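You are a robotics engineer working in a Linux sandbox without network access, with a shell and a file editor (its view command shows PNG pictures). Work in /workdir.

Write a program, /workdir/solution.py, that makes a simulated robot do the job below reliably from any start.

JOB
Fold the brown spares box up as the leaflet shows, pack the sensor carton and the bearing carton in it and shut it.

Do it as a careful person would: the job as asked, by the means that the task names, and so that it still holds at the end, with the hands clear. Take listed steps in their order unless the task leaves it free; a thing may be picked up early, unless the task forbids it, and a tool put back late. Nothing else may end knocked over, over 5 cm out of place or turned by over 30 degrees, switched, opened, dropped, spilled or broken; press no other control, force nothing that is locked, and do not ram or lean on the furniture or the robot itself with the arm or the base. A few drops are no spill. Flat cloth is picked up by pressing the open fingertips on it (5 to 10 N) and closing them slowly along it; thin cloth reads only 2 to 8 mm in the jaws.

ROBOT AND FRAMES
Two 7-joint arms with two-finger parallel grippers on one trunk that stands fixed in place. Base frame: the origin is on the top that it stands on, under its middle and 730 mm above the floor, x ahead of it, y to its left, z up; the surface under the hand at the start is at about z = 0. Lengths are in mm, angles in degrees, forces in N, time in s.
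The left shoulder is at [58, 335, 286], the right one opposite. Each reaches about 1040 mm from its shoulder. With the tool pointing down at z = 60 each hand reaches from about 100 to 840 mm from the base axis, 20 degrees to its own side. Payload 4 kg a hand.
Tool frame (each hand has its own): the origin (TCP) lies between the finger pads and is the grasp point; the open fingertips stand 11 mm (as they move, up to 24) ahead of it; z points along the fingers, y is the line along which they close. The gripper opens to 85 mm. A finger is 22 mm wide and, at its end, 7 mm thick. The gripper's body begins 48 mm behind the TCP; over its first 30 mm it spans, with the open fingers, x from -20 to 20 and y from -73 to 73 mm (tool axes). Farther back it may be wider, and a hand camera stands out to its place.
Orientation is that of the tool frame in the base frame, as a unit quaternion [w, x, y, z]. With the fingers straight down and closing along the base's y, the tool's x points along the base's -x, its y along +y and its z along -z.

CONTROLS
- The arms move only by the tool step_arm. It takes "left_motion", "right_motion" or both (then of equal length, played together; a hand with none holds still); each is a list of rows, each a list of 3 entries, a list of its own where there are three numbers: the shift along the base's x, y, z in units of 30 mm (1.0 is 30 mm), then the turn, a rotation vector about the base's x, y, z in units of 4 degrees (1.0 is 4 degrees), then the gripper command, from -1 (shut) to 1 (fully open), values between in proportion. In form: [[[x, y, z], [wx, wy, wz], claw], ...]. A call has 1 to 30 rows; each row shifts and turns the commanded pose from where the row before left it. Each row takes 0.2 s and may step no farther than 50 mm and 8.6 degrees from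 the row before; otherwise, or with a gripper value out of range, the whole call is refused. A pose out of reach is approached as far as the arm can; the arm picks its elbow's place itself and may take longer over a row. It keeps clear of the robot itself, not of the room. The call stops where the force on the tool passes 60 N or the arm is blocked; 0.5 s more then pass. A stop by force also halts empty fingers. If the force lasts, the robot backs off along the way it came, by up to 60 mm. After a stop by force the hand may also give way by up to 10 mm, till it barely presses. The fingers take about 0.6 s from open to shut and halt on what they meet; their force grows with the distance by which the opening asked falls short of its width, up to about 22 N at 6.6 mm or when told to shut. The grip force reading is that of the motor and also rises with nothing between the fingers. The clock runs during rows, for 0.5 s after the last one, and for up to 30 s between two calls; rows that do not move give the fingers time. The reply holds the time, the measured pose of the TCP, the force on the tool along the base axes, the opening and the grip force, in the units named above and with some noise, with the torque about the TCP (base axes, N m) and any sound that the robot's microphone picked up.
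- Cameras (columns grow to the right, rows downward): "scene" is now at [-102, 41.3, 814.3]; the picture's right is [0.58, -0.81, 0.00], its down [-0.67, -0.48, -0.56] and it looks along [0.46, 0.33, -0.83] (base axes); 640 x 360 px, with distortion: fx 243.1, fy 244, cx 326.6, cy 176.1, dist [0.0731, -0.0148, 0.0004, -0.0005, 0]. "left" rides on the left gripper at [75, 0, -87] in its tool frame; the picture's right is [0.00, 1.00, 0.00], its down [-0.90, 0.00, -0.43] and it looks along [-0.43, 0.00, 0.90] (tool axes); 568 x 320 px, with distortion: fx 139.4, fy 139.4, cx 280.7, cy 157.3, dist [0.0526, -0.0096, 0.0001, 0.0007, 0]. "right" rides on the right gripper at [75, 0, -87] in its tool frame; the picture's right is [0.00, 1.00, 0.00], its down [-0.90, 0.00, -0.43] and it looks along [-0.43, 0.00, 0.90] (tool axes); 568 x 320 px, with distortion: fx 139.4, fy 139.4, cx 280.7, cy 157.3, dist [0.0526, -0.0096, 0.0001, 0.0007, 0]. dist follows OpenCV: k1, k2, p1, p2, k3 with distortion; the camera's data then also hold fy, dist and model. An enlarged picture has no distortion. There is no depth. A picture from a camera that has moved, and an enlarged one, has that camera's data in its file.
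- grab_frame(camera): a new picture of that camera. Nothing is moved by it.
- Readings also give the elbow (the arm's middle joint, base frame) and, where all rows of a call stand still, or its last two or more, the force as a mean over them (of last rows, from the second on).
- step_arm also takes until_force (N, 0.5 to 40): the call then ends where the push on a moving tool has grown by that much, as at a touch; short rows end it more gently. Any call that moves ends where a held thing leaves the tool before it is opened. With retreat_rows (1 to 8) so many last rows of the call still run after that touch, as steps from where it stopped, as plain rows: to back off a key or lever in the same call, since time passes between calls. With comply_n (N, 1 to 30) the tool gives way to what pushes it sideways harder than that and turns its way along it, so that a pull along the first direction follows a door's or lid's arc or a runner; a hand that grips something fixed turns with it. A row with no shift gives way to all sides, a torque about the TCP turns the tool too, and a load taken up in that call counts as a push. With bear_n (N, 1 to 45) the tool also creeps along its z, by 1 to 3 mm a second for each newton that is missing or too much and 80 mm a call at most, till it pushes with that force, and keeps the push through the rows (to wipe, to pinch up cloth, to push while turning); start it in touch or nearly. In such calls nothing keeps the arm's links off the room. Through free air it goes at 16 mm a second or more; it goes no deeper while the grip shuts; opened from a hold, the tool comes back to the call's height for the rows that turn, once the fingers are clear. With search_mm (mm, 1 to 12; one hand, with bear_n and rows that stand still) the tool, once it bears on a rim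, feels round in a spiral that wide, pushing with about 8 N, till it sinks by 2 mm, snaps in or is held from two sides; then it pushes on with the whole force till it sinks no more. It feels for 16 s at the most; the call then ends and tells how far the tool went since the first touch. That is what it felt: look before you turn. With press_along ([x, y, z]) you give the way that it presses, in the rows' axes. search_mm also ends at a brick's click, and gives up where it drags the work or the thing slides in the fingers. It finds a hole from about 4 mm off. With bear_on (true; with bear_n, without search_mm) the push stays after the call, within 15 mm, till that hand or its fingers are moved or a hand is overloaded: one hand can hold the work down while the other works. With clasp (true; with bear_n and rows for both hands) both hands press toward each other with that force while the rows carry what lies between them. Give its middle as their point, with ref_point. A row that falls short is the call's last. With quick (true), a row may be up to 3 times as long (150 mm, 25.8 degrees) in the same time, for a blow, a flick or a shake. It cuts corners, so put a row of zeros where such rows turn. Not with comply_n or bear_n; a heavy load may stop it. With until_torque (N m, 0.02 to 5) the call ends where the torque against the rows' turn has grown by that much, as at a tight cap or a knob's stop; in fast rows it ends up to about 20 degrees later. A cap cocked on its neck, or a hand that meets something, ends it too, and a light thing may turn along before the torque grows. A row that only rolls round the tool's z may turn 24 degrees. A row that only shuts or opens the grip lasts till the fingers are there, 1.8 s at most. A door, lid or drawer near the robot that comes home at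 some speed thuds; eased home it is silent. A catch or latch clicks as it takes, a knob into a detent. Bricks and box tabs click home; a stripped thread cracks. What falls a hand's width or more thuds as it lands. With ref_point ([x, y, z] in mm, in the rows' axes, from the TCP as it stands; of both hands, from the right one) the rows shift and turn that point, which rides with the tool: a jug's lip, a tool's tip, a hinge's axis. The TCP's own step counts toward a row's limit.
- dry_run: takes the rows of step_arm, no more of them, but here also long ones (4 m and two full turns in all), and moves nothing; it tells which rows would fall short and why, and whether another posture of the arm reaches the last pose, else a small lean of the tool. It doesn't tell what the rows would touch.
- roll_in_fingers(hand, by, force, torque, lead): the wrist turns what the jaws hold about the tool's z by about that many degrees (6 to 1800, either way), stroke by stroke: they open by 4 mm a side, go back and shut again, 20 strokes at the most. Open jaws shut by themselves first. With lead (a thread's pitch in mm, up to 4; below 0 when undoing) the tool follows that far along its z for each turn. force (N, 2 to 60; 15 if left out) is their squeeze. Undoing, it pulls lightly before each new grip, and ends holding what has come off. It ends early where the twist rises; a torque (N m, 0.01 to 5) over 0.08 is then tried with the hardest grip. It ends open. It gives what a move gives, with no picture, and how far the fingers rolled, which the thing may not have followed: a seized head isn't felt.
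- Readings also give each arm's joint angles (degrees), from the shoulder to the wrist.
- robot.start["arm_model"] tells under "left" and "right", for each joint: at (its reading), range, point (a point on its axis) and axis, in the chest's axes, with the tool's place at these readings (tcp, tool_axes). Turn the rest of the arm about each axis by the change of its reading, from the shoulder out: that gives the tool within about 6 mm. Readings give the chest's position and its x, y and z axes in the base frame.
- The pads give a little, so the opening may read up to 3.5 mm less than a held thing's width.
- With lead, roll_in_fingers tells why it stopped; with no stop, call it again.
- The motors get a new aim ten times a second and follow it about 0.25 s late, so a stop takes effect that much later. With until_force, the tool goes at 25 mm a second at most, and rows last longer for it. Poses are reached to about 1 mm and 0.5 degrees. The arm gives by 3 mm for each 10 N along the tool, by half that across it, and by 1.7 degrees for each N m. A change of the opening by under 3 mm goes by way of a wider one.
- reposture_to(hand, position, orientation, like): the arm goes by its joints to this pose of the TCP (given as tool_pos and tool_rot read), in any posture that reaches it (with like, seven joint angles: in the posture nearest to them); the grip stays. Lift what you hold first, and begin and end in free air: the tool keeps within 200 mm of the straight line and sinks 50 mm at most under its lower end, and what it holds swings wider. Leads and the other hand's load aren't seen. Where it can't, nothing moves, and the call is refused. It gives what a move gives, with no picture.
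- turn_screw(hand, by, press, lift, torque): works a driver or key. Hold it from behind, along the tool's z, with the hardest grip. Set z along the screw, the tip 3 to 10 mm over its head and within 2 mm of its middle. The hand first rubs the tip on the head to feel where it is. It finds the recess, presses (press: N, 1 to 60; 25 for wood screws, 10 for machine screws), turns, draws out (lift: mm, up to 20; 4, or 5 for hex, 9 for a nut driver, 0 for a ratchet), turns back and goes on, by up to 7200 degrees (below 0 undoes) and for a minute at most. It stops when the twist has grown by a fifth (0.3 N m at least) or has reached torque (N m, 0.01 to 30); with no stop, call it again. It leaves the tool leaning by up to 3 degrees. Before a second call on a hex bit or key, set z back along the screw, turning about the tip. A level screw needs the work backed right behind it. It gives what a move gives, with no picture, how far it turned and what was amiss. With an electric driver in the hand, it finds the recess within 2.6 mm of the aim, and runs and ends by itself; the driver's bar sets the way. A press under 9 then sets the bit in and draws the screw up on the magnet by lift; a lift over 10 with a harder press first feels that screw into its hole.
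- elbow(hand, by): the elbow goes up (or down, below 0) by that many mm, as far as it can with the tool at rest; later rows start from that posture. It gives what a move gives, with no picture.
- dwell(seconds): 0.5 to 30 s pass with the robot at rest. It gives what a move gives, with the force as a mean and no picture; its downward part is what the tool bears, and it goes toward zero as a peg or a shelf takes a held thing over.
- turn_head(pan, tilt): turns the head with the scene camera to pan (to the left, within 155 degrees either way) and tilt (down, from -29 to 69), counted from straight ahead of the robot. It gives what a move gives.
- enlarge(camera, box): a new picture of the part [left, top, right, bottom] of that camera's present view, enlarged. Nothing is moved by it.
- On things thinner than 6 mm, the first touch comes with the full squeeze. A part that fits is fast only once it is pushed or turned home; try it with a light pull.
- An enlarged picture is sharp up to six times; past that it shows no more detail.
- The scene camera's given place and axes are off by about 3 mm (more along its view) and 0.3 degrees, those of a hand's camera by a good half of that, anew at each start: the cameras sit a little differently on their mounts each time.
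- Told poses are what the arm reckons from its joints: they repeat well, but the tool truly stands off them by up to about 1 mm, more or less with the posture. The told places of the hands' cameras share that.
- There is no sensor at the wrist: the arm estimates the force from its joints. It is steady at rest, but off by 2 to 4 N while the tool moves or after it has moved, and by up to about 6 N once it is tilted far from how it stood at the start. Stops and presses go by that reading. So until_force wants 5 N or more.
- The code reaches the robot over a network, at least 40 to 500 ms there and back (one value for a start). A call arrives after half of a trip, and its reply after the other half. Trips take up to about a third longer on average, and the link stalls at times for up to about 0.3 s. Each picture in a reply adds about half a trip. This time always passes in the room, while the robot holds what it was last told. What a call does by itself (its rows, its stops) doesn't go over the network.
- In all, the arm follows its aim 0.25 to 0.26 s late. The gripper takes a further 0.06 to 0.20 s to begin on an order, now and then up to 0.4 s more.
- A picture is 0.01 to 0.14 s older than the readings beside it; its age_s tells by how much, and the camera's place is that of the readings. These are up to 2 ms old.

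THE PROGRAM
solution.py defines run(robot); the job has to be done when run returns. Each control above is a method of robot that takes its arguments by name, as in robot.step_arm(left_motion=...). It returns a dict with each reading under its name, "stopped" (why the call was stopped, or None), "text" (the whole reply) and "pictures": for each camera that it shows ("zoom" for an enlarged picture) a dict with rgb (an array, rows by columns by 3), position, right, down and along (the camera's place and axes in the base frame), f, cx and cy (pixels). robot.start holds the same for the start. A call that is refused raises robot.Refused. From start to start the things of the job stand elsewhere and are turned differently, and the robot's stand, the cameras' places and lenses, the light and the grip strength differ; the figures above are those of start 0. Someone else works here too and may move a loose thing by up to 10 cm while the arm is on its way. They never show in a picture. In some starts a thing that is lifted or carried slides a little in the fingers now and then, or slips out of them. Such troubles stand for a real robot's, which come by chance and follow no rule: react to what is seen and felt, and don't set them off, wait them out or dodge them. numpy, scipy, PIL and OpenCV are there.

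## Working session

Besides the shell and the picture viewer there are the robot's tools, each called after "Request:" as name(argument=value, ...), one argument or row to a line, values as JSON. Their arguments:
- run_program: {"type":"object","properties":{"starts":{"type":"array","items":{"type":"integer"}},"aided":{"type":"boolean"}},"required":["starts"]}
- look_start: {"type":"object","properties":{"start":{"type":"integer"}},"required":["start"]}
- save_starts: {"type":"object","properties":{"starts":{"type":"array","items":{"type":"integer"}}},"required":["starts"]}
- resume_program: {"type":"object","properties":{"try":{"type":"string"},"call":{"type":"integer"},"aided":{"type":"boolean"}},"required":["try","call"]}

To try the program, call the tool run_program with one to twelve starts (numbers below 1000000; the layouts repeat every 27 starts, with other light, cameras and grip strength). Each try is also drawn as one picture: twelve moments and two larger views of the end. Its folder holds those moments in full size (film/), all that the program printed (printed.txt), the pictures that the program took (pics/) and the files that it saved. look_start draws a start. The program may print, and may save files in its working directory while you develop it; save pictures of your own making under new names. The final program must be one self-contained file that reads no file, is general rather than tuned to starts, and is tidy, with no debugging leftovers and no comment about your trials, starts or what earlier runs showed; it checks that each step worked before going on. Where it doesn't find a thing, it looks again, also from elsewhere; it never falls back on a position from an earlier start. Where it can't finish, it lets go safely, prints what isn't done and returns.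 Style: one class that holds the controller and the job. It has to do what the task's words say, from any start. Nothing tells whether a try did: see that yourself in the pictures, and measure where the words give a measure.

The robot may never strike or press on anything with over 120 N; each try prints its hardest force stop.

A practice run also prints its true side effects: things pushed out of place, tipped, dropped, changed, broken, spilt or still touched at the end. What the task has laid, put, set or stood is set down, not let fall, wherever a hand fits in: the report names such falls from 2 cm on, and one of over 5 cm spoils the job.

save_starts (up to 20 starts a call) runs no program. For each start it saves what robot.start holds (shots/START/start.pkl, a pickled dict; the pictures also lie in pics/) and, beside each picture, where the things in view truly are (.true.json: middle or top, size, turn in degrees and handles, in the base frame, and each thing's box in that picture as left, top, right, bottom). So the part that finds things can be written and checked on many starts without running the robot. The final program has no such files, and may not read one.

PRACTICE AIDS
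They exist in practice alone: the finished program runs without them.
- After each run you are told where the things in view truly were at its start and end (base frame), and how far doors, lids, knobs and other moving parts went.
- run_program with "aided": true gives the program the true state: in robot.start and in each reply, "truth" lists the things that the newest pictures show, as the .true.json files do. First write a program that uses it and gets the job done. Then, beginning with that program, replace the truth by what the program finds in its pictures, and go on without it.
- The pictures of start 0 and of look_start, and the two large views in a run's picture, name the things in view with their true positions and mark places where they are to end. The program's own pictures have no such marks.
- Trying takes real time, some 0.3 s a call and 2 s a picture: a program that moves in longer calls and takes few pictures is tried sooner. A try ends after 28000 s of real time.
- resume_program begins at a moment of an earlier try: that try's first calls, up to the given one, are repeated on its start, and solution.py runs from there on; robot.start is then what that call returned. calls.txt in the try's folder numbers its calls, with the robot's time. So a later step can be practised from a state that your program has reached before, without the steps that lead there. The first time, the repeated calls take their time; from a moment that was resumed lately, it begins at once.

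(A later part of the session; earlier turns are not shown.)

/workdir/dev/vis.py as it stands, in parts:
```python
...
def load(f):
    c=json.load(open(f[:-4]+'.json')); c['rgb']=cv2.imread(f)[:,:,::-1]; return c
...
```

```bash
cd /workdir; cat dev/mech.py; cat dev/tail.py
```

```text
import numpy as np, json, cv2
from scipy.spatial.transform import Rotation as Rot
np.set_printoptions(precision=1,suppress=True,linewidth=200)
UP=np.array([0,0,1.]); U=np.array([1.,0,0]); V=np.array([0,1.,0])
HANDS=('left','right'); FOOT={'left':np.array([60,330.]),'right':np.array([60,-330.])}
def q2R(q): return Rot.from_quat([q[1],q[2],q[3],q[0]]).as_matrix()
def unit(v): v=np.array(v,float); return v/np.linalg.norm(v)
def rot(ax,deg): return Rot.from_rotvec(unit(ax)*np.radians(deg)).as_matrix()
def sin(a): return np.sin(np.radians(a))
def cos(a): return np.cos(np.radians(a))
def wrap(a): return (a+180)%360-180
def azim(v): return np.degrees(np.arctan2(v[1],v[0]))
def grip(cam,lean=(0,0,0)):
    """camera azimuth, lean vector (deg, towards where the wrist goes)"""
    R=rot(UP,cam)@np.diag([1.,-1,-1]); lean=np.array([lean[0],lean[1],0.])
    return Rot.from_rotvec(np.radians(np.cross(UP,lean))).as_matrix()@R
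def split(R):
    b=-R[:,2]; h=np.hypot(b[0],b[1]); lean=np.array([b[0],b[1],0])/max(h,1e-9)*np.degrees(np.arctan2(h,b[2]))
    return azim((Rot.from_rotvec(-np.radians(np.cross(UP,lean))).as_matrix()@R)[:,0]),lean
def reach(w): return np.sqrt(57.5**2-(w/2-5.5)**2)-33.3
SHORT={'right side':'RS','left side':'LS','right front ear':'RFE','left front ear':'LFE','right back ear':'RBE','left back ear':'LBE','front wall':'FW','wall top':'WT','inner wall':'IW','back wall':'BW','lid':'LID','right lid wing':'RW','left lid wing':'LW','lid flap':'FL'}
class Mech:
    def __init__(s,robot):
        s.robot=robot; s.r=robot.start
        s.w={h:float(np.clip(s.r[h+'_gripper_width'],0,85)) for h in HANDS}
        for h in HANDS:
            if s.w[h]<2: s.w[h]=0
        s.cmd={h:s.pose(h) for h in HANDS}; s.T={}; s.take(s.r); s.box(); s.holder=None
    def take(s,r):
        if 'left_tool_pos' in r: s.r=r
        s.now={t['name']:t for t in r.get('truth',[])}; s.T.update(s.now); return r
    def pose(s,h): return np.array(s.r[h+'_tool_pos']),q2R(s.r[h+'_tool_rot'])
    def box(s):
        b=s.T['brown spares box']; s.yaw=b['yaw']; s.B=rot(UP,b['yaw']); s.o=np.array(b['centre'][:2]+[0.])
    def W(s,p): return s.o+s.B@np.array(p,float)
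    def L(s,p): return s.B.T@(np.array(p)-s.o)
    def force(s,h): return s.B.T@np.array(s.r[h+'_force'])
    def at(s,p,R,c=None,w=None):
        R=s.B@R; c=[0,0,reach(w or 0)] if c is None else c
        return s.W(p)-R@np.array(c,float),R,w
    def tip(s,h,c):
        p,R=s.pose(h); return s.L(p+R@np.array(c,float))
    def rows(s,h,path,v,w):
        p0,R0=s.cmd[h]; out=[]
        for p,R,g in path:
            R=R0 if R is None else R; p=p0 if p is None else np.array(p,float)
            if g is not None: s.w[h]=g
            d=p-p0; rv=Rot.from_matrix(R@R0.T).as_rotvec(degrees=True)
            n=int(max(1,np.ceil(np.linalg.norm(d)/v),np.ceil(np.linalg.norm(rv)/w)))
            out+=[[list(d/n/30),list(rv/n/4),float(s.w[h]/42.5-1)]]*n; p0,R0=p,R
        s.cmd[h]=(p0,R0); return out
    def run(s,v=45,w=8.3,left=None,right=None,**kw):
        rs={h:s.rows(h,p,v,w) for h,p in(('left',left),('right',right)) if p}
        n=max(map(len,rs.values()))
        for h in rs: rs[h]+=[[[0,0,0],[0,0,0],float(s.w[h]/42.5-1)]]*(n-len(rs[h]))
        for i in range(0,n,30):
            s.take(s.robot.step_arm(**{h+'_motion':rs[h][i:i+30] for h in rs},**kw))
            extra=[l for l in s.r['text'].split('\n') if not l.startswith(('left_','right_','chest','head pan','time_s','left joints','right joints','stopped in','stops so'))]
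            if extra: print('   >>',[e[:200] for e in extra])
            if 'out of reach' in s.r['text']: raise RuntimeError('reach')
            if s.r['stopped']:
                if 'as much as was asked' not in s.r['stopped']: print('   stop:',s.r['stopped'][:150])
                for h in rs: s.cmd[h]=s.pose(h)
                break
        return s.r
    def go(s,h,*path,**kw): return s.run(**{h:list(path)},**kw)
    def shift(s,h,d,w=None,**kw): return s.go(h,(s.cmd[h][0]+s.B@np.array(d,float),None,w),**kw)
    def wait(s,t): s.take(s.robot.dwell(seconds=t))
    def route(s,h,goal,z):
        """up to TCP height z, across, and down to the goal"""
        p0,R0=s.cmd[h]; p1,R1,w=goal
        a,b=np.array([*p0[:2],max(p0[2],z)]),np.array([*p1[:2],max(p1[2],z)])
        (c0,l0),(c1,l1)=split(R0),split(R1)
        f0,f1=azim(p0[:2]-FOOT[h]),azim(p1[:2]-FOOT[h])
        c0,c1=f0+wrap(c0-f0),f1+wrap(c1-f1)
        n=int(max(1,np.ceil(np.linalg.norm(b-a)/44),np.ceil(np.hypot(c1-c0,np.linalg.norm(l1-l0))/8.1)))
        return ([(a,R0,None)] if a[2]>p0[2] else [])+[(a+(b-a)*t,grip(c0+(c1-c0)*t,l0+(l1-l0)*t),w) for t in np.arange(1,n+1)/n]+([goal] if b[2]>p1[2] else [])
    def free(s,h):
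        """off the work, and the aim taken from the reading again"""
        s.cmd[h]=s.pose(h); s.shift(h,[0,0,44]); s.cmd[h]=s.pose(h)
        if s.holder==h: s.holder=None
    def travel(s,h,goal,z=100):
        if s.holder==h: s.free(h)
        for _ in range(2):
            s.go(h,*s.route(h,goal,z))
            if 'left the tool' not in (s.r['stopped'] or ''): break
        e=np.linalg.norm(s.pose(h)[0]-goal[0])
        if e>3: print('   travel short',h,s.pose(h)[0]-goal[0],s.r[h+'_joint angles'])
    def A(s,k): return [t['now'] for n,t in s.T.items() if SHORT.get(n[17:])==k][0]
    def ang(s): return ' '.join(f"{k}={s.now['brown spares box '+n]['now']:.0f}" for n,k in SHORT.items() if abs(s.now.get('brown spares box '+n,{'now':0})['now'])>1.5)
    def rep(s,tag,*hs):
        o=f"{tag} t={s.r['time_s']:.0f}"
        for h in hs: o+=f" {h[0]}: e{s.B.T@(s.pose(h)[0]-s.cmd[h][0])} F{s.force(h)} w{s.r[h+'_gripper_width']}"
        b=s.now.get('brown spares box')
        print(o,'|',s.ang(),'@%.0f,%.0f,%.0f y%.0f t%.0f'%(*b['centre'],b['yaw'],b['tilt']) if b else '')
    def snap(s,c='scene'): return s.take(s.robot.grab_frame(camera=c))
    def zoom(s,p=(0,0,20),half=150,c='scene'):
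        pic=s.robot.start.get(c) if c=='scene' else None
        if pic is None: pic=s.__dict__.get('scenepic') if c=='scene' else None
        if pic is None: pic=s.snap(c)['pictures'][c]
        if c=='scene': s.scenepic=pic
        d=s.W(p)-pic['position']; z=d@pic['along']; u=pic['cx']+pic['f']*(d@pic['right'])/z; v=pic['cy']+pic['f']*(d@pic['down'])/z
        k=half*pic['f']/z; H,Wd=pic['rgb'].shape[:2]
        return s.take(s.robot.enlarge(camera=c,box=[int(max(0,u-k*1.4)),int(max(0,v-k*0.8)),int(min(Wd,u+k*1.4)),int(min(H,v+k*0.8))]))
    def bear(s,h,n,rows=3):
        s.take(s.robot.step_arm(**{h+'_motion':[[[0,0,0],[0,0,0],float(s.w[h]/42.5-1)]]*rows},bear_n=n,bear_on=True,press_along=[0,0,-1])); s.cmd[h]=s.pose(h)
        if s.r['stopped']: print('   bear:',s.r['stopped'][:100])
    # ---------------------------------------------------------------- steps
    def aside(s,h):
        k=1 if h=='left' else -1
        s.travel(h,s.at([190*k,0,110],grip(0,[10*k,0]),w=0),z=110)
    def hold(s,h,u,v,lean=None,cam=0,n=28):
        k=1 if h=='left' else -1
        R=grip(cam,[20*k,0] if lean is None else lean)
        s.travel(h,s.at([u,v,12],R,w=0)); s.bear(h,n); s.holder=h; s.box()
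    def drag(s,h,p,goal,yaw,cam):
        R=grip(cam)
        s.travel(h,s.at([*p,8],R,w=85))
        s.bear(h,8)
        p0,R0=s.pose(h); turn=wrap(yaw-s.yaw); q=s.L(p0); o0=s.o; o1=np.array([*goal,0.])
        path=[(o0+(o1-o0)*t+rot(UP,s.yaw+turn*t)@q,rot(UP,turn*t)@R0,None) for t in np.linspace(0,1,9)[1:]]
        s.go(h,*path,v=12,w=4,bear_n=8,press_along=[0,0,-1]); s.cmd[h]=s.pose(h); s.rep('dragged',h)
        s.shift(h,[0,0,30]); s.box()
    def bite(s,h,H,n,L,cam,tilt,top=35):
        """first lift of a flat panel by its edge"""
        R=grip(cam,tilt); c=s.toe(R,n); H=np.array([*H,0.])
        for k in range(4):
            s.travel(h,s.at(H+n*(L+9)+UP*8,R,c,0),z=100 if k==0 else 0)
            s.go(h,s.at(H+n*(L+8)-UP*1.2,R,c),s.at(H+n*(L+2)-UP*1.2,R,c),s.at(H+n*(L-7-k)-UP*1.2,R,c),v=4)
            t=s.tip(h,c); edge=(t-H)@n+1.5; f0=s.force(h)@n
            P=lambda a:s.at(H+n*(edge-L+L*cos(a)-8.5-k+a/12)+UP*(L*sin(a)-1.2),R,c)
            s.go(h,*[P(a) for a in list(np.arange(0,20,1.5))+list(np.arange(20,top+1,3))],v=5)
            f=s.force(h)@n; s.rep(f'  bite edge {edge-L:.1f} z {t[2]:.1f} f0 {f0:.1f} f {f:.1f}')
            if f>3.5: s.wait(1)
            s.shift(h,n*(L+10-L*cos(top)),v=15)
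            if f>3.5: return edge-L
        raise RuntimeError('no bite')
    def toe(s,R,n):
        """the lowest corner of the shut fingers' face that looks against n"""
        return [-11*np.sign(R[:,0]@n),-6*np.clip(R[2,1]*20,-1,1),23.8]
    def fold(s,h,H,n,L,cam,end,lean=20,hold=5,tilt=np.zeros(3),edge=None):
        H=np.array([*H,0.])+n*(s.bite(h,H,n,L,cam,tilt) if edge is None else edge)+UP*1.5
        c=s.toe(grip(cam,tilt),n)
        e=lambda a:n*cos(a)+UP*sin(a)
        def P(a):
            ph=np.interp(a,[25,80],[0,lean]); d=np.interp(a,[12,45,90,110,140],[L*sin(12),L*sin(12),L/3,L/3,9])
            return s.at(H+L*e(a)+1.5*e(a-90)-d*e(max(a,90-ph))-n*np.interp(a,[12,60],[3.5,0]),rot(np.cross(UP,n),ph)@grip(cam,tilt),c)
        s.go(h,s.at(H+n*(L+8)-UP*1.2,grip(cam,tilt),c),v=12)
        s.go(h,*[P(a) for a in list(np.arange(12,40,4))+list(np.linspace(40,min(end,135),14))],v=8)
        if end>=142: s.go(h,*[P(a) for a in range(142,end+1,7)],v=3)
        s.wait(hold); s.rep('  held',h)
        s.go(h,*[P(a) for a in np.linspace(end,min(105,end-45),5)],(P(min(105,end-45))[0]+s.B@(n*35+UP*10),None,None),v=15); s.rep('  set')
    def nudge(s,h,k,to,v=0):
        """push a standing side outwards (to<90) or inwards"""
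        d=1 if to>90 else -1; R=grip(0,[5*k*d,0]); c=[-11*k*d,0,23.8]
        P=lambda a:s.at([k*(86.3+34*cos(a)+1.5*d),v,35],R,c,0)
        s.travel(h,P(90-d*28),z=85); s.go(h,P(to),P(to),v=4); s.rep('  nudge',h); s.go(h,P(90-d*28),v=10)
    def ear(s,h,k,m,z=8,end=140,lean=None):
        """k: +1 right, -1 left; m: -1 front, +1 back"""
        out=U*k; fw=V*m; R=grip(0,(out+fw)*7 if lean is None else lean)
        H=out*86.3+fw*63+UP*z
        def P(a):
            e=fw*cos(a)-out*sin(a); nrm=out*cos(a)+fw*sin(a)
            return s.at(H+e*30+nrm*(1.5+8*abs(nrm@fw)+10*abs(nrm@out)),R,w=0)
        s.travel(h,P(-65),z=85)
        s.go(h,*[P(a) for a in range(-50,end+1,10)],v=10); s.rep('  swept',h); s.wait(4)
        s.go(h,*[P(a) for a in range(end,59,-20)],(P(60)[0]+UP*55,None,None),v=15); s.rep('  set')
    def jaw(s,u,v,z,lean,w):
        """the inner finger's tip at (u,v,z), wrist leaning to the front"""
        R=grip(0,[0,-lean]); return s.at([u,v,z],R,[0,np.sign(R[1,1])*w/2,reach(w)],w)
    def front(s,h,u=10):
        s.travel(h,s.jaw(u,-182,25,33,50))
        s.go(h,s.jaw(u,-182,-22,33,50),s.jaw(u,-158,-22,33,50),v=15); s.rep('  under',h)
        for p in[[(-152,5,33,50),(-140,22,33,50)],[(-117,45,36,50)],[(-92,64,42,50),(-68,74,48,50)],[(-45,72,48,50),(-32,58,38,47)],[(-28,42,22,44)],[(-34,26,8,35)],[(-45,18,0,23)],[(-58,18,0,10)]]:
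            s.go(h,*[s.jaw(u,*q) for q in p],v=8,w=3); s.rep(f'  {p[-1]}',h)
    def pinch(s,h,u=0,lean=(0,0)):
        R=grip(0,lean)
        s.travel(h,s.at([u,-63,28],R,w=30),z=90); s.go(h,(None,None,0),(None,None,0),(None,None,0)); s.box()
    def slide(s,h,goal,yaw):
        p0,R0=s.cmd[h]; q=s.L(p0); turn=wrap(yaw-s.yaw)
        s.go(h,(np.array([*goal,0.])+rot(UP,yaw)@q,rot(UP,turn)@R0,None),v=10,w=3); s.box(); s.rep('slid',h)
    def unpinch(s,h):
        s.go(h,(None,None,30),(None,None,30),(None,None,30)); s.shift(h,[0,0,44]); s.box(); s.rep('let go',h)
    def lidpt(s,u,bw,lid,d,off=1.5):
        t=bw+lid
        return np.array([u,66.5+47*cos(bw)+d*cos(t)+off*sin(t),1.5+47*sin(bw)+d*sin(t)-off*cos(t)])
    def lift(s,h):
        R=rot(V,7)@grip(90,[0,35]); H=np.array([-82,66.5,1.5]); p=rot(V,7)@np.array([0,108,31.])
        P=lambda a,back=0,w=None:s.at(H+rot(U,a)@(p-R[:,2]*back),rot(U,a)@R,[0,0,0],w)
        s.travel(h,P(0,45,36),z=110); s.go(h,P(0),v=15); s.go(h,*[(None,None,0)]*3); s.rep('  pinched',h)
        for A in(range(3,21,3),range(21,41,3),range(41,60,3)):
            s.go(h,*[P(a) for a in A]); s.rep(f'  {A[-1]}',h)
        s.wait(3); s.go(h,*[(None,None,30)]*3); s.go(h,P(59,45)); s.rep('  let go',h)
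    def onlid(s,u,bw,lid,d,ph,side=-12,cam=90,w=0):
        R=grip(cam,[side,ph]); t=bw+lid; n=np.array([0,sin(t),-cos(t)])
        c=[-11*np.clip(R[:,0]@n*20,-1,1),-(6+w/2)*np.clip(R[:,1]@n*20,-1,1),reach(w)]
        return s.at(s.lidpt(u,bw,lid,d),R,c,w)
    def astride(s,u,lid,back=0):
        """one finger behind the back wall, the other on the lid"""
        g=90-lid; ph=g+np.degrees(np.arcsin((12*cos(g)-1.5*sin(g))/85)); R=grip(0,[0,ph])
        return s.at([u,68+back,38],R,[0,42.5*np.sign(R[1,1]),reach(85)],85)
    def onflap(s,u,lid,fl,r=25,off=1.5):
        t=90+lid+fl; p=s.lidpt(u,90,lid,124.5,0)+np.array([0,r*cos(t)+off*sin(t),r*sin(t)-off*cos(t)])
        return s.at(p,grip(-90,[0,-20]),[-11,0,reach(85)],85)
    def backwall(s,h,u=-30):
        R=grip(90,[-10,25]); c=s.toe(R,V)
        P=lambda a:s.at(s.lidpt(u,a,0,124.5)+25*np.array([0,-sin(25),-cos(25)]),R,c,0)
        s.travel(h,s.at([u,252,3],R,c,0),z=170)
        s.go(h,*[P(a) for a in range(10,66,5)],v=10); s.rep('  65',h)
        for a in[(75,5,90),(85,8,75),(93,12,60)]:
            s.go(h,s.onlid(u,*a,25),v=8); s.rep(f'  {a}',h)
        s.wait(5); s.rep('  held',h)
        s.go(h,s.onlid(u,75,0,85,25),*[P(a) for a in range(60,9,-10)],v=15); s.rep('  off',h)
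    def fence(s,h,u=0,lean=35,n=12):
        R=grip(-90,[0,-lean]); c=[-11,0,reach(85)]
        s.travel(h,s.at([u,-61,62],R,c,85),z=100); s.bear(h,n); s.holder=h; s.box(); s.rep('fence',h); print(s.tip(h,c))
    def shut(s,h,u=-10,ul=0):
        R=grip(90,[-10,25]); c=s.toe(R,V); o='left'
        P=lambda a:s.at(s.lidpt(-30,a,0,124.5)+25*np.array([0,-sin(25),-cos(25)]),R,c,0)
        s.go(h,*[P(a) for a in range(15,66,5)],v=12)
        s.go(h,*[s.onlid(-30,*a) for a in[(80,8,85,25),(92,15,70,25),(92,35,65,22),(92,48,65,22)]],v=7); s.rep('  48',h)
        s.go(h,*[s.onlid(-30+20*t,91,48,65,22+8*t,-12+12*t,90-90*t) for t in np.linspace(0,1,13)]); s.rep('  turned',h)
        s.go(h,*[s.onlid(u,91,48,65+20*t,30,0,0,85*t) for t in np.linspace(0,1,9)]); s.rep('  opened',h)
        s.go(h,s.astride(u,52,6),s.astride(u,54,0),v=6,w=3); s.rep('  astride',h)
        s.go(h,s.astride(u,62),w=2); s.rep('  62',h)
        s.cmd[o]=s.pose(o); s.shift(o,[0,-35,25]); s.cmd[o]=s.pose(o); s.holder=None; s.rep('  unheld',h)
        s.go(o,s.onflap(ul,62,55,25,25),s.onflap(ul,62,55),v=12); s.rep('  at flap',h,o)
        for A in(range(60,81,5),range(85,126,5)): s.go(o,*[s.onflap(ul,62,a) for a in A],v=4); s.rep(f'  {A[-1]}',h,o)
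        A=np.linspace(63,75,7)
        s.run(left=[s.onflap(ul,a,124,22) for a in A],right=[s.astride(u,a) for a in A]); s.rep('  in',h,o); s.zoom((0,0,40),130)
        s.shift(o,[0,-30,15],v=6); s.shift(o,[40,-20,60]); s.rep('  left off',h)
        for a in[80,86,91,95]:
            s.go(h,s.astride(u,a),s.astride(u,a),w=2); s.rep(f'  {a}',h)
            if s.force(h)[2]>15: break
        s.wait(5); s.rep('  held',h)
        s.go(h,s.astride(u,84),w=2); s.rep('  84',h); s.go(h,s.astride(u,74),w=2); s.rep('  74',h);s.go(h,s.astride(u,74,12),v=3); s.rep('  back',h); s.shift(h,[0,120,110],v=12); s.rep('  off',h)
def run(robot):
    s=Mech(robot); s.snap(); s.box(); s.w['left']=30
    s.fence('left')
    s.shut('right')
    s.wait(10); s.rep('end'); s.zoom((0,0,40),150)
```

```bash
cd /workdir; cat dev/vis.py; cat dev/maps.py; ls dev runs | head -80
```

```text
import cv2,json,glob,numpy as np
def load(f):
    c=json.load(open(f[:-4]+'.json')); c['rgb']=cv2.imread(f)[:,:,::-1]; return c
def project(c,P):
    d=np.asarray(P,float)-np.array(c['position'])
    z=d@np.array(c['along']); x=d@np.array(c['right'])/z; y=d@np.array(c['down'])/z
    if c.get('dist') is not None:
        k1,k2,p1,p2,k3=c['dist']; r2=x*x+y*y; f=1+k1*r2+k2*r2*r2+k3*r2**3
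        x,y=x*f+2*p1*x*y+p2*(r2+2*x*x),y*f+p1*(r2+2*y*y)+2*p2*x*y
    return np.stack([c['f']*x+c['cx'],c.get('fy',c['f'])*y+c['cy']],-1)
def grid(fs,out,n=3,size=(640,360)):
    im=[cv2.resize(cv2.imread(x),size,interpolation=cv2.INTER_AREA) for x in fs]
    for m,x in zip(im,fs): cv2.putText(m,x.split('/')[-1][:-4],(4,14),0,0.5,(0,255,255),1)
    while len(im)%n: im.append(im[0]*0)
    cv2.imwrite(out,np.vstack([np.hstack(im[i:i+n]) for i in range(0,len(im),n)]))
import json,numpy as np,cv2,sys,glob
sys.path.insert(0,'dev'); from vis import *
half=[(82,-170),(82,-121),(87,-114.5),(87,-66.5),(89.5,-66),(89.5,-118),(121,-118),(132,-98),(134,-63),(134,63),(132,98),(121,118),(89.5,118),(89.5,66),(87,66.5),(87,113.5),(82,120),(122,163),(122,215),(82,230),(76,238),(67,277)]
OUT=np.array(half+[(-u,v) for u,v in half[::-1]],float)
def truth(n):
    T={}
    for f in glob.glob(f'shots/{n}/pics/*.true.json'):
        t=json.load(open(f)); 
        for x in (t if isinstance(t,list) else t['things']): T[x['name']]=x
    return T
if __name__=='__main__':
  tiles=[]
  xs=np.arange(650,-150,-3.); ys=np.arange(800,-200,-3.)
  X,Y=np.meshgrid(xs,ys,indexing='ij')
  for n in range(27):
    T=truth(n); c=load(f'shots/{n}/pics/000_scene.png')
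    uv=project(c,np.stack([X,Y,0*X],-1)).astype(np.float32)
    im=cv2.remap(np.ascontiguousarray(c['rgb'][:,:,::-1]),uv[...,0],uv[...,1],1)
    px=lambda P:np.c_[(800-P[:,1])/3,(650-P[:,0])/3].astype(np.int32)
    b=T['brown spares box']; a=np.radians(b['yaw']); R=np.array([[np.cos(a),-np.sin(a)],[np.sin(a),np.cos(a)]])
    cv2.polylines(im,[px(OUT@R.T+b['centre'][:2])],True,(0,255,0),1)
    s=f"{n}: box {b['centre'][0]:.0f},{b['centre'][1]:.0f} y{b['yaw']%360:.0f}"
    for k in('sensor carton','bearing carton'):
        if k in T:
            t=T[k]; a=np.radians(t['yaw']); R=np.array([[np.cos(a),-np.sin(a)],[np.sin(a),np.cos(a)]])
            cv2.polylines(im,[px(np.array([[1,1],[1,-1],[-1,-1],[-1,1]])*t['size'][:2]/2@R.T+t['centre'][:2])],True,(255,0,255),1); s+=f" {k[0]} {t['centre'][0]:.0f},{t['centre'][1]:.0f}"
    if 'orange t-shirt' in T: s+=' T '+str([[int(v) for v in q[:2]] for q in T['orange t-shirt']['corners'] if q[1]>T['orange t-shirt']['centre'][1]])
    print(s,[k for k in T if 'spares' not in k and 'carton' not in k and 'shirt' not in k])
    cv2.circle(im,tuple(px(np.array([[60,330.]]))[0].tolist()),15,(0,0,255),1); cv2.putText(im,str(n),(4,16),0,.6,(0,255,255),2); tiles.append(im)
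  for k in range(2):
    t=tiles[k*15:k*15+15]; t+=[t[0]*0]*(15-len(t))
    cv2.imwrite(f'pics/m{k}.png',np.vstack([np.hstack(t[i:i+5]) for i in range(0,15,5)]))
dev:
base.py
geo.py
maps.py
mech.py
mech_033.py
tail.py
vis.py

runs:
003_start0
004_start0
005_start0
006_start11
007_start11
008_start11
009_start11
010_start11
011_start11
012_start11
013_start11
014_start11
015_start11
016_start11
017_start11
018_start11
019_start11
020_start11
021_start11
022_start11
023_start11
024_start11
025_start11
026_start11
027_start11
028_start11
029_start11
030_start11
031_start11
032_start11
033_start11
```

```bash
cd /workdir; ls runs/033_start11 runs/033_start11/pics; for r in 018 019 020 021 022 023 030 031; do ls runs/${r}_start11 | tr '\n' ' '; echo; done; cat runs/031_start11/printed.txt | cut -c1-220; python3 - <<'E'
import pickle,numpy as np
for n in range(27):
    s=pickle.load(open(f'shots/{n}/start.pkl','rb'))
    p=s['pictures']
    print(n,s['left_tool_pos'],s['left_tool_rot'],s['right_tool_pos'],s['head pan, tilt'],[ (k,round(p[k]['f']),p[k]['rgb'].shape[:2]) for k in p], np.round(p['scene']['position']))
print(p['left'].keys())
E
```

```text
runs/033_start11:
calls.txt
film
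film.png
pics
printed.txt
solution.py

runs/033_start11/pics:
268_scene.json
268_scene.png
283_scene.json
283_scene.png
284_zoom.json
284_zoom.png
298_zoom.json
298_zoom.png
calls.txt film film.png pics printed.txt solution.py 
calls.txt film film.png pics printed.txt solution.py 
calls.txt film film.png pics printed.txt solution.py 
calls.txt film film.png pics printed.txt solution.py 
calls.txt film film.png pics printed.txt solution.py 
calls.txt film film.png pics printed.txt solution.py 
calls.txt film film.png pics printed.txt solution.py 
calls.txt film film.png pics printed.txt solution.py 
  held t=375 r: e[0.5 1.3 0.1] F[2.4 3.4 3.3] w0.0 | RS=90 LS=90 RFE=90 RBE=87 LBE=83 WT=86 IW=93 RW=101 LW=101 FL=108 @408,254,2 y95 t0
  set t=377 | RS=90 LS=90 RFE=90 RBE=87 LBE=83 WT=86 IW=93 RW=101 LW=101 FL=62 @408,254,2 y95 t0
slid t=386 l: e[0.3 0.2 0. ] F[-0.7 -1.1  0.2] w9.7 | RS=90 LS=90 RFE=90 LFE=90 RBE=87 LBE=83 FW=90 WT=86 IW=94 LW=101 @369,260,2 y105 t0
  pinched t=393 r: e[ 0.   0.8 -0.8] F[ 2.   1.  -0.4] w2.9 | RS=90 LS=90 RFE=90 LFE=90 LBE=83 FW=90 WT=86 IW=94 LW=97 FL=62 @369,260,2 y105 t0
  18 t=395 r: e[ 0.1  1.3 -1. ] F[-0.8  2.4 -2.5] w2.9 | RS=90 LS=90 RFE=90 LFE=90 LBE=83 FW=90 WT=86 IW=94 BW=11 LID=6 LW=97 FL=62 @370,260,3 y105 t1
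  39 t=397 r: e[ 0.2  2.5 -1.2] F[-0.5  4.4  0.4] w2.9 | RS=90 LS=89 RFE=90 LFE=90 LBE=84 FW=90 WT=86 IW=94 BW=30 LID=8 LW=97 FL=62 @371,261,4 y105 t1
  59 t=399 r: e[-0.1  1.8 -0.3] F[0.4 4.3 2.8] w2.9 | RS=90 LS=89 RFE=90 LFE=90 LBE=87 FW=90 WT=86 IW=94 BW=54 LID=5 LW=97 FL=62 @371,261,2 y105 t0
  let go t=405 r: e[-0.4  0.4 -1.2] F[-0.5  0.3  0.4] w29.9 | RS=90 LS=89 RFE=90 LFE=90 RBE=87 LBE=83 FW=90 WT=86 IW=94 BW=17 LID=-2 LW=97 @369,260,2 y105 t0
   travel short right [-0.6 -0.8  5.7] [103.1, 43.4, 7.0, 113.6, 63.1, 21.1, 36.8]
  65 t=414 r: e[ 0.2  0.7 -0. ] F[ 1.7  1.3 -0.8] w0.0 | RS=90 LS=89 RFE=90 LFE=90 RBE=88 FW=90 WT=86 IW=94 LID=9 RW=101 LW=97 FL=61 @370,260,3 y105 t1
  (75, 5, 90) t=415 r: e[-0.3  0.5 -0.2] F[ 0.1  1.6 -1.2] w0.0 | RS=90 LS=89 RFE=90 LFE=90 RBE=88 FW=90 WT=86 IW=94 LID=8 RW=101 LW=97 FL=61 @369,260,3 y105 t1
  (85, 8, 75) t=417 r: e[0.5 0.3 0.1] F[1.5 1.6 0.6] w0.0 | RS=90 RFE=90 LFE=90 LBE=89 FW=90 WT=86 IW=94 BW=85 LID=8 RW=101 LW=97 FL=61 @370,260,2 y105 t0
  (93, 12, 60) t=418 r: e[0.6 0.8 0.4] F[2.  2.1 1.2] w0.0 | RS=90 RFE=90 LFE=90 LBE=90 FW=90 WT=86 IW=94 BW=90 LID=14 RW=101 LW=97 FL=61 @370,260,2 y105 t0
  held t=424 r: e[0.5 1.  0.3] F[1.3 2.  0.5] w0.0 | RS=90 RFE=90 LFE=90 LBE=90 FW=90 WT=86 IW=94 BW=90 LID=14 RW=101 LW=97 FL=61 @370,260,2 y105 t0
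  off t=428 r: e[-0.2 -0.2  1.9] F[ 0.7 -0.1  4.4] w0.0 | RS=90 LS=89 RFE=90 LFE=90 RBE=87 FW=90 WT=86 IW=94 BW=45 LW=97 FL=61 @369,260,2 y105 t0
let go t=430 l: e[ 0.3 -0.6  0.2] F[-0.6 -1.4  0.5] w30.4 | RS=90 LS=89 RFE=90 LFE=90 RBE=87 FW=89 WT=85 IW=94 BW=45 LW=97 FL=61 @370,260,2 y105 t0
fence t=435 l: e[0. 0. 0.] F[-1.3 -0.8  2.6] w85.1 | RS=90 LS=89 RFE=90 LFE=90 RBE=87 LBE=86 FW=89 WT=85 IW=94 LW=97 FL=61 @370,260,2 y105 t0
[ 15.7 -61.5  52.7]
  50 t=445 r: e[0.3 1.1 0.6] F[1.6 2.1 1. ] w0.0 | LS=89 RFE=90 LFE=90 LBE=90 FW=89 WT=85 IW=94 BW=90 LID=51 RW=101 LW=97 FL=61 @370,260,2 y105 t0
  unheld t=446 r: e[0.7 0.5 0.5] F[0.6 1.9 1.5] w0.0 | LS=89 RFE=90 LFE=90 LBE=90 FW=89 WT=85 IW=94 BW=90 LID=50 RW=101 LW=97 FL=61 @371,261,2 y105 t0
  62 t=447 r: e[0.6 0.6 1.1] F[2.  0.8 0.4] w0.0 | LS=89 RFE=90 LFE=90 LBE=90 FW=89 WT=85 IW=94 BW=90 LID=60 RW=101 LW=97 FL=61 @372,262,2 y105 t0
  at flap t=449 r: e[0.5 0.7 0.6] F[0.5 0.1 0.5] w0.0 l: e[-0.7  0.8 -0.3] F[ 0.7 -2.6  0.2] w85.1 | LS=89 RFE=90 LFE=90 LBE=90 FW=89 WT=85 IW=94 BW=90 LID=61 RW=101 LW=97 FL=61 @372,262,2 y105 t0
  80 t=451 r: e[ 0.6  0.9 -0. ] F[-0.4  1.1  0.2] w0.0 l: e[ 0.1 -0.  -0.1] F[-0.3 -3.9  1. ] w85.1 | LS=89 RFE=90 LFE=90 LBE=90 FW=89 WT=85 IW=94 BW=90 LID=62 RW=101 LW=97 FL=76 @372,261,2 y105 t0
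  110 t=452 r: e[0.8 0.9 0.4] F[0.7 2.2 1.2] w0.0 l: e[-0.2 -0.6 -0.1] F[-1.2 -5.4 -0.6] w85.1 | LS=89 RFE=90 LFE=90 LBE=89 FW=89 WT=85 IW=94 BW=88 LID=67 RW=101 LW=97 FL=84 @365,260,2 y105 t0
  in t=454 r: e[ 0.4  0.1 -0.4] F[1.9 1.8 0.3] w0.0 l: e[ 0.2 -0.1 -0.5] F[-0.8 -2.1  0.9] w85.1 | LS=89 RFE=90 LFE=90 LBE=90 FW=89 WT=85 IW=94 BW=90 LID=75 RW=101 LW=97 FL=72 @357,258,2 y105 t0
  left off t=458 r: e[0.6 0.1 0. ] F[2.1 1.2 1.3] w0.0 | LS=89 LFE=90 RBE=90 LBE=90 FW=89 WT=85 IW=94 BW=90 LID=75 RW=101 LW=97 FL=62 @357,258,2 y105 t0
  (90, 80, 65, 10) t=459 r: e[0.6 0.9 0. ] F[ 1.2 -0.   1.2] w0.0 | LS=89 LFE=90 RBE=90 LBE=90 FW=89 WT=85 IW=94 BW=90 LID=80 RW=101 LW=97 FL=62 @365,259,2 y106 t0
  (91, 86, 65, 5) t=461 r: e[0.8 0.2 2.2] F[-0.4  1.8  3.6] w0.0 | LS=89 RFE=90 LFE=90 LBE=90 FW=89 WT=85 IW=94 BW=90 LID=84 RW=101 LW=97 FL=46 @373,260,2 y108 t0
  (92, 91, 65, 0) t=462 r: e[2.1 0.  6.4] F[ 1.   2.6 10.7] w0.0 | LS=89 RFE=90 LFE=90 LBE=90 FW=89 WT=85 IW=94 BW=90 LID=86 RW=101 LW=97 FL=26 @377,263,2 y108 t0
  (92, 95, 65, 0) t=463 r: e[ 2.2 -0.5  9.1] F[ 0.1  3.3 13.4] w0.0 | LS=89 RFE=90 LFE=90 LBE=90 FW=89 WT=85 IW=94 BW=90 LID=88 RW=101 LW=97 FL=8 @377,263,2 y108 t0
  held t=469 r: e[ 2.2 -0.6  9.1] F[ 0.6  2.1 12.6] w0.0 | LS=89 RFE=90 LFE=90 LBE=90 FW=89 WT=85 IW=94 BW=90 LID=88 RW=101 LW=97 FL=7 @377,263,2 y108 t0
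  +8 t=470 r: e[ 1.5 -0.2  2. ] F[3.1 0.2 3.3] w0.0 | LS=89 RFE=90 LFE=90 LBE=90 FW=89 WT=85 IW=94 BW=90 LID=87 RW=101 LW=97 FL=13 @377,262,2 y108 t0
  +16 t=471 r: e[1.1 0.2 0.3] F[ 0.7  0.8 -1.5] w0.0 | LS=89 RFE=90 LFE=90 LBE=90 FW=89 WT=85 IW=94 BW=89 LID=85 RW=101 LW=97 FL=25 @377,262,2 y108 t0
  off t=475 r: e[1.1 0.9 0.6] F[ 0.7  0.2 -1. ] w0.0 | RS=90 RFE=90 LFE=90 LBE=86 FW=89 WT=85 IW=94 BW=52 LID=52 RW=101 LW=97 FL=25 @384,265,2 y110 t0
end t=480 | RS=90 RFE=90 LFE=90 LBE=86 FW=89 WT=85 IW=94 BW=52 LID=52 RW=101 LW=97 FL=25 @384,265,2 y110 t0
0 [413.1, 608.2, 296.2] [0.0, 0.001, 1.0, 0.001] [373.9, 36.8, 289.7] [35.4, 55.8] [('scene', 243, (360, 640)), ('right', 139, (320, 568)), ('left', 139, (320, 568))] [-102.   41.  814.]
1 [446.3, 605.5, 238.8] [0.0, 0.0, 1.0, 0.0] [376.1, 18.5, 327.5] [37.7, 63.9] [('scene', 230, (360, 640)), ('right', 139, (320, 568)), ('left', 139, (320, 568))] [-111.   38.  805.]
2 [64.6, 801.3, 246.0] [0.0, 0.0, 1.0, 0.0] [375.9, 18.9, 342.0] [52.2, 55.6] [('scene', 269, (360, 640)), ('right', 139, (320, 568)), ('left', 139, (320, 568))] [-116.   56.  815.]
3 [208.1, 781.6, 240.9] [0.0, 0.002, 1.0, 0.0] [374.1, 44.2, 325.2] [22.6, 49.0] [('scene', 225, (360, 640)), ('right', 139, (320, 568)), ('left', 139, (320, 568))] [-88.  30. 823.]
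4 [206.5, 781.0, 272.6] [0.0, 0.0, 1.0, -0.001] [370.8, 60.9, 318.4] [34.4, 57.5] [('scene', 258, (360, 640)), ('right', 139, (320, 568)), ('left', 139, (320, 568))] [-103.   39.  812.]
5 [206.7, 781.4, 247.2] [0.0, 0.0, 1.0, 0.0] [375.9, 13.6, 292.8] [33.5, 53.7] [('scene', 269, (360, 640)), ('right', 139, (320, 568)), ('left', 139, (320, 568))] [-99.  41. 817.]
6 [171.3, 661.9, 305.9] [0.001, 0.002, 1.0, 0.0] [372.8, 50.0, 259.4] [34.8, 59.3] [('scene', 245, (360, 640)), ('right', 139, (320, 568)), ('left', 139, (320, 568))] [-105.   38.  810.]
7 [65.0, 801.4, 243.8] [0.0, 0.0, 1.0, 0.0] [374.6, 29.4, 262.3] [35.2, 56.6] [('scene', 295, (360, 640)), ('right', 139, (320, 568)), ('left', 139, (320, 568))] [-102.   41.  814.]
8 [356.1, 543.3, 252.9] [0.0, 0.001, 1.0, -0.001] [376.2, 8.2, 290.0] [51.2, 55.0] [('scene', 224, (360, 640)), ('right', 139, (320, 568)), ('left', 139, (320, 568))] [-115.   56.  815.]
9 [62.5, 677.1, 338.0] [0.0, 0.0, 1.0, 0.0] [373.1, 46.4, 337.2] [45.2, 43.3] [('scene', 220, (360, 640)), ('right', 139, (320, 568)), ('left', 139, (320, 568))] [-102.   59.  831.]
10 [425.8, 620.7, 251.2] [0.001, 0.0, 1.0, 0.0] [370.3, 66.9, 238.8] [18.3, 57.4] [('scene', 264, (360, 640)), ('right', 139, (320, 568)), ('left', 139, (320, 568))] [-94.  22. 812.]
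11 [361.4, 512.3, 341.0] [-0.002, 0.0, 1.0, 0.0] [370.7, 65.2, 284.6] [43.6, 57.8] [('scene', 224, (360, 640)), ('right', 139, (320, 568)), ('left', 139, (320, 568))] [-110.   48.  812.]
12 [470.8, 586.8, 234.1] [0.0, 0.0, 1.0, 0.0] [375.6, 19.6, 271.5] [39.4, 58.7] [('scene', 266, (360, 640)), ('right', 139, (320, 568)), ('left', 139, (320, 568))] [-107.   43.  811.]
13 [417.6, 559.1, 282.3] [0.0, 0.001, 1.0, 0.0] [370.9, 62.2, 246.3] [28.3, 57.4] [('scene', 244, (360, 640)), ('right', 139, (320, 568)), ('left', 139, (320, 568))] [-99.  33. 812.]
14 [446.4, 513.9, 337.1] [0.0, 0.0, 1.0, 0.0] [375.6, 21.3, 249.0] [35.1, 51.9] [('scene', 257, (360, 640)), ('right', 139, (320, 568)), ('left', 139, (320, 568))] [-98.  43. 819.]
15 [206.9, 780.9, 283.2] [-0.001, 0.0, 1.0, -0.001] [374.8, 28.2, 275.6] [39.7, 59.5] [('scene', 230, (360, 640)), ('right', 139, (320, 568)), ('left', 139, (320, 568))] [-108.   43.  810.]
16 [64.8, 801.5, 256.6] [0.0, 0.0, 1.0, 0.0] [372.0, 57.2, 247.1] [60.8, 63.4] [('scene', 222, (360, 640)), ('right', 139, (320, 568)), ('left', 139, (320, 568))] [-129.   55.  805.]
17 [64.6, 800.6, 284.5] [0.0, 0.0, 1.0, 0.0] [375.5, 27.2, 307.5] [59.9, 66.3] [('scene', 212, (360, 640)), ('right', 139, (320, 568)), ('left', 139, (320, 568))] [-130.   51.  802.]
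18 [70.0, 805.2, 279.4] [0.0, 0.0, 1.0, 0.0] [375.7, 21.5, 333.2] [40.9, 56.9] [('scene', 265, (360, 640)), ('right', 139, (320, 568)), ('left', 139, (320, 568))] [-107.   46.  813.]
19 [447.2, 604.9, 274.6] [0.0, 0.0, 1.0, 0.0] [376.0, 13.6, 341.4] [27.7, 68.1] [('scene', 298, (360, 640)), ('right', 139, (320, 568)), ('left', 139, (320, 568))] [-110.   26.  801.]
20 [442.0, 609.2, 274.0] [0.0, 0.0, 1.0, 0.0] [374.0, 38.4, 263.1] [31.1, 58.8] [('scene', 261, (360, 640)), ('right', 139, (320, 568)), ('left', 139, (320, 568))] [-102.   35.  811.]
21 [64.9, 801.6, 251.8] [0.0, 0.0, 1.0, 0.0] [370.4, 64.0, 310.2] [45.1, 43.3] [('scene', 211, (360, 640)), ('right', 139, (320, 568)), ('left', 139, (320, 568))] [-102.   59.  831.]
22 [63.4, 677.4, 335.1] [0.001, 0.0, 1.0, 0.001] [375.4, 13.0, 327.5] [37.0, 48.4] [('scene', 217, (360, 640)), ('right', 139, (320, 568)), ('left', 139, (320, 568))] [-97.  47. 824.]
23 [62.0, 677.0, 333.6] [-0.001, 0.0, 1.0, 0.001] [375.8, 23.5, 241.2] [28.9, 49.5] [('scene', 221, (360, 640)), ('right', 139, (320, 568)), ('left', 139, (320, 568))] [-92.  38. 823.]
24 [68.9, 805.4, 244.3] [0.0, 0.0, 1.0, 0.0] [375.7, 12.5, 332.7] [37.9, 57.2] [('scene', 239, (360, 640)), ('right', 139, (320, 568)), ('left', 139, (320, 568))] [-105.   43.  813.]
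25 [408.2, 429.9, 342.0] [0.0, 0.001, 1.0, 0.0] [371.0, 64.1, 263.1] [60.3, 57.8] [('scene', 210, (360, 640)), ('right', 139, (320, 568)), ('left', 139, (320, 568))] [-126.   60.  812.]
26 [206.3, 780.9, 256.7] [0.0, 0.001, 1.0, 0.0] [370.6, 63.6, 327.9] [34.5, 57.6] [('scene', 248, (360, 640)), ('right', 139, (320, 568)), ('left', 139, (320, 568))] [-103.   39.  812.]
dict_keys(['position', 'right', 'down', 'along', 'f', 'cx', 'cy', 'fy', 'dist', 'model', 'age_s', 'rgb'])
```

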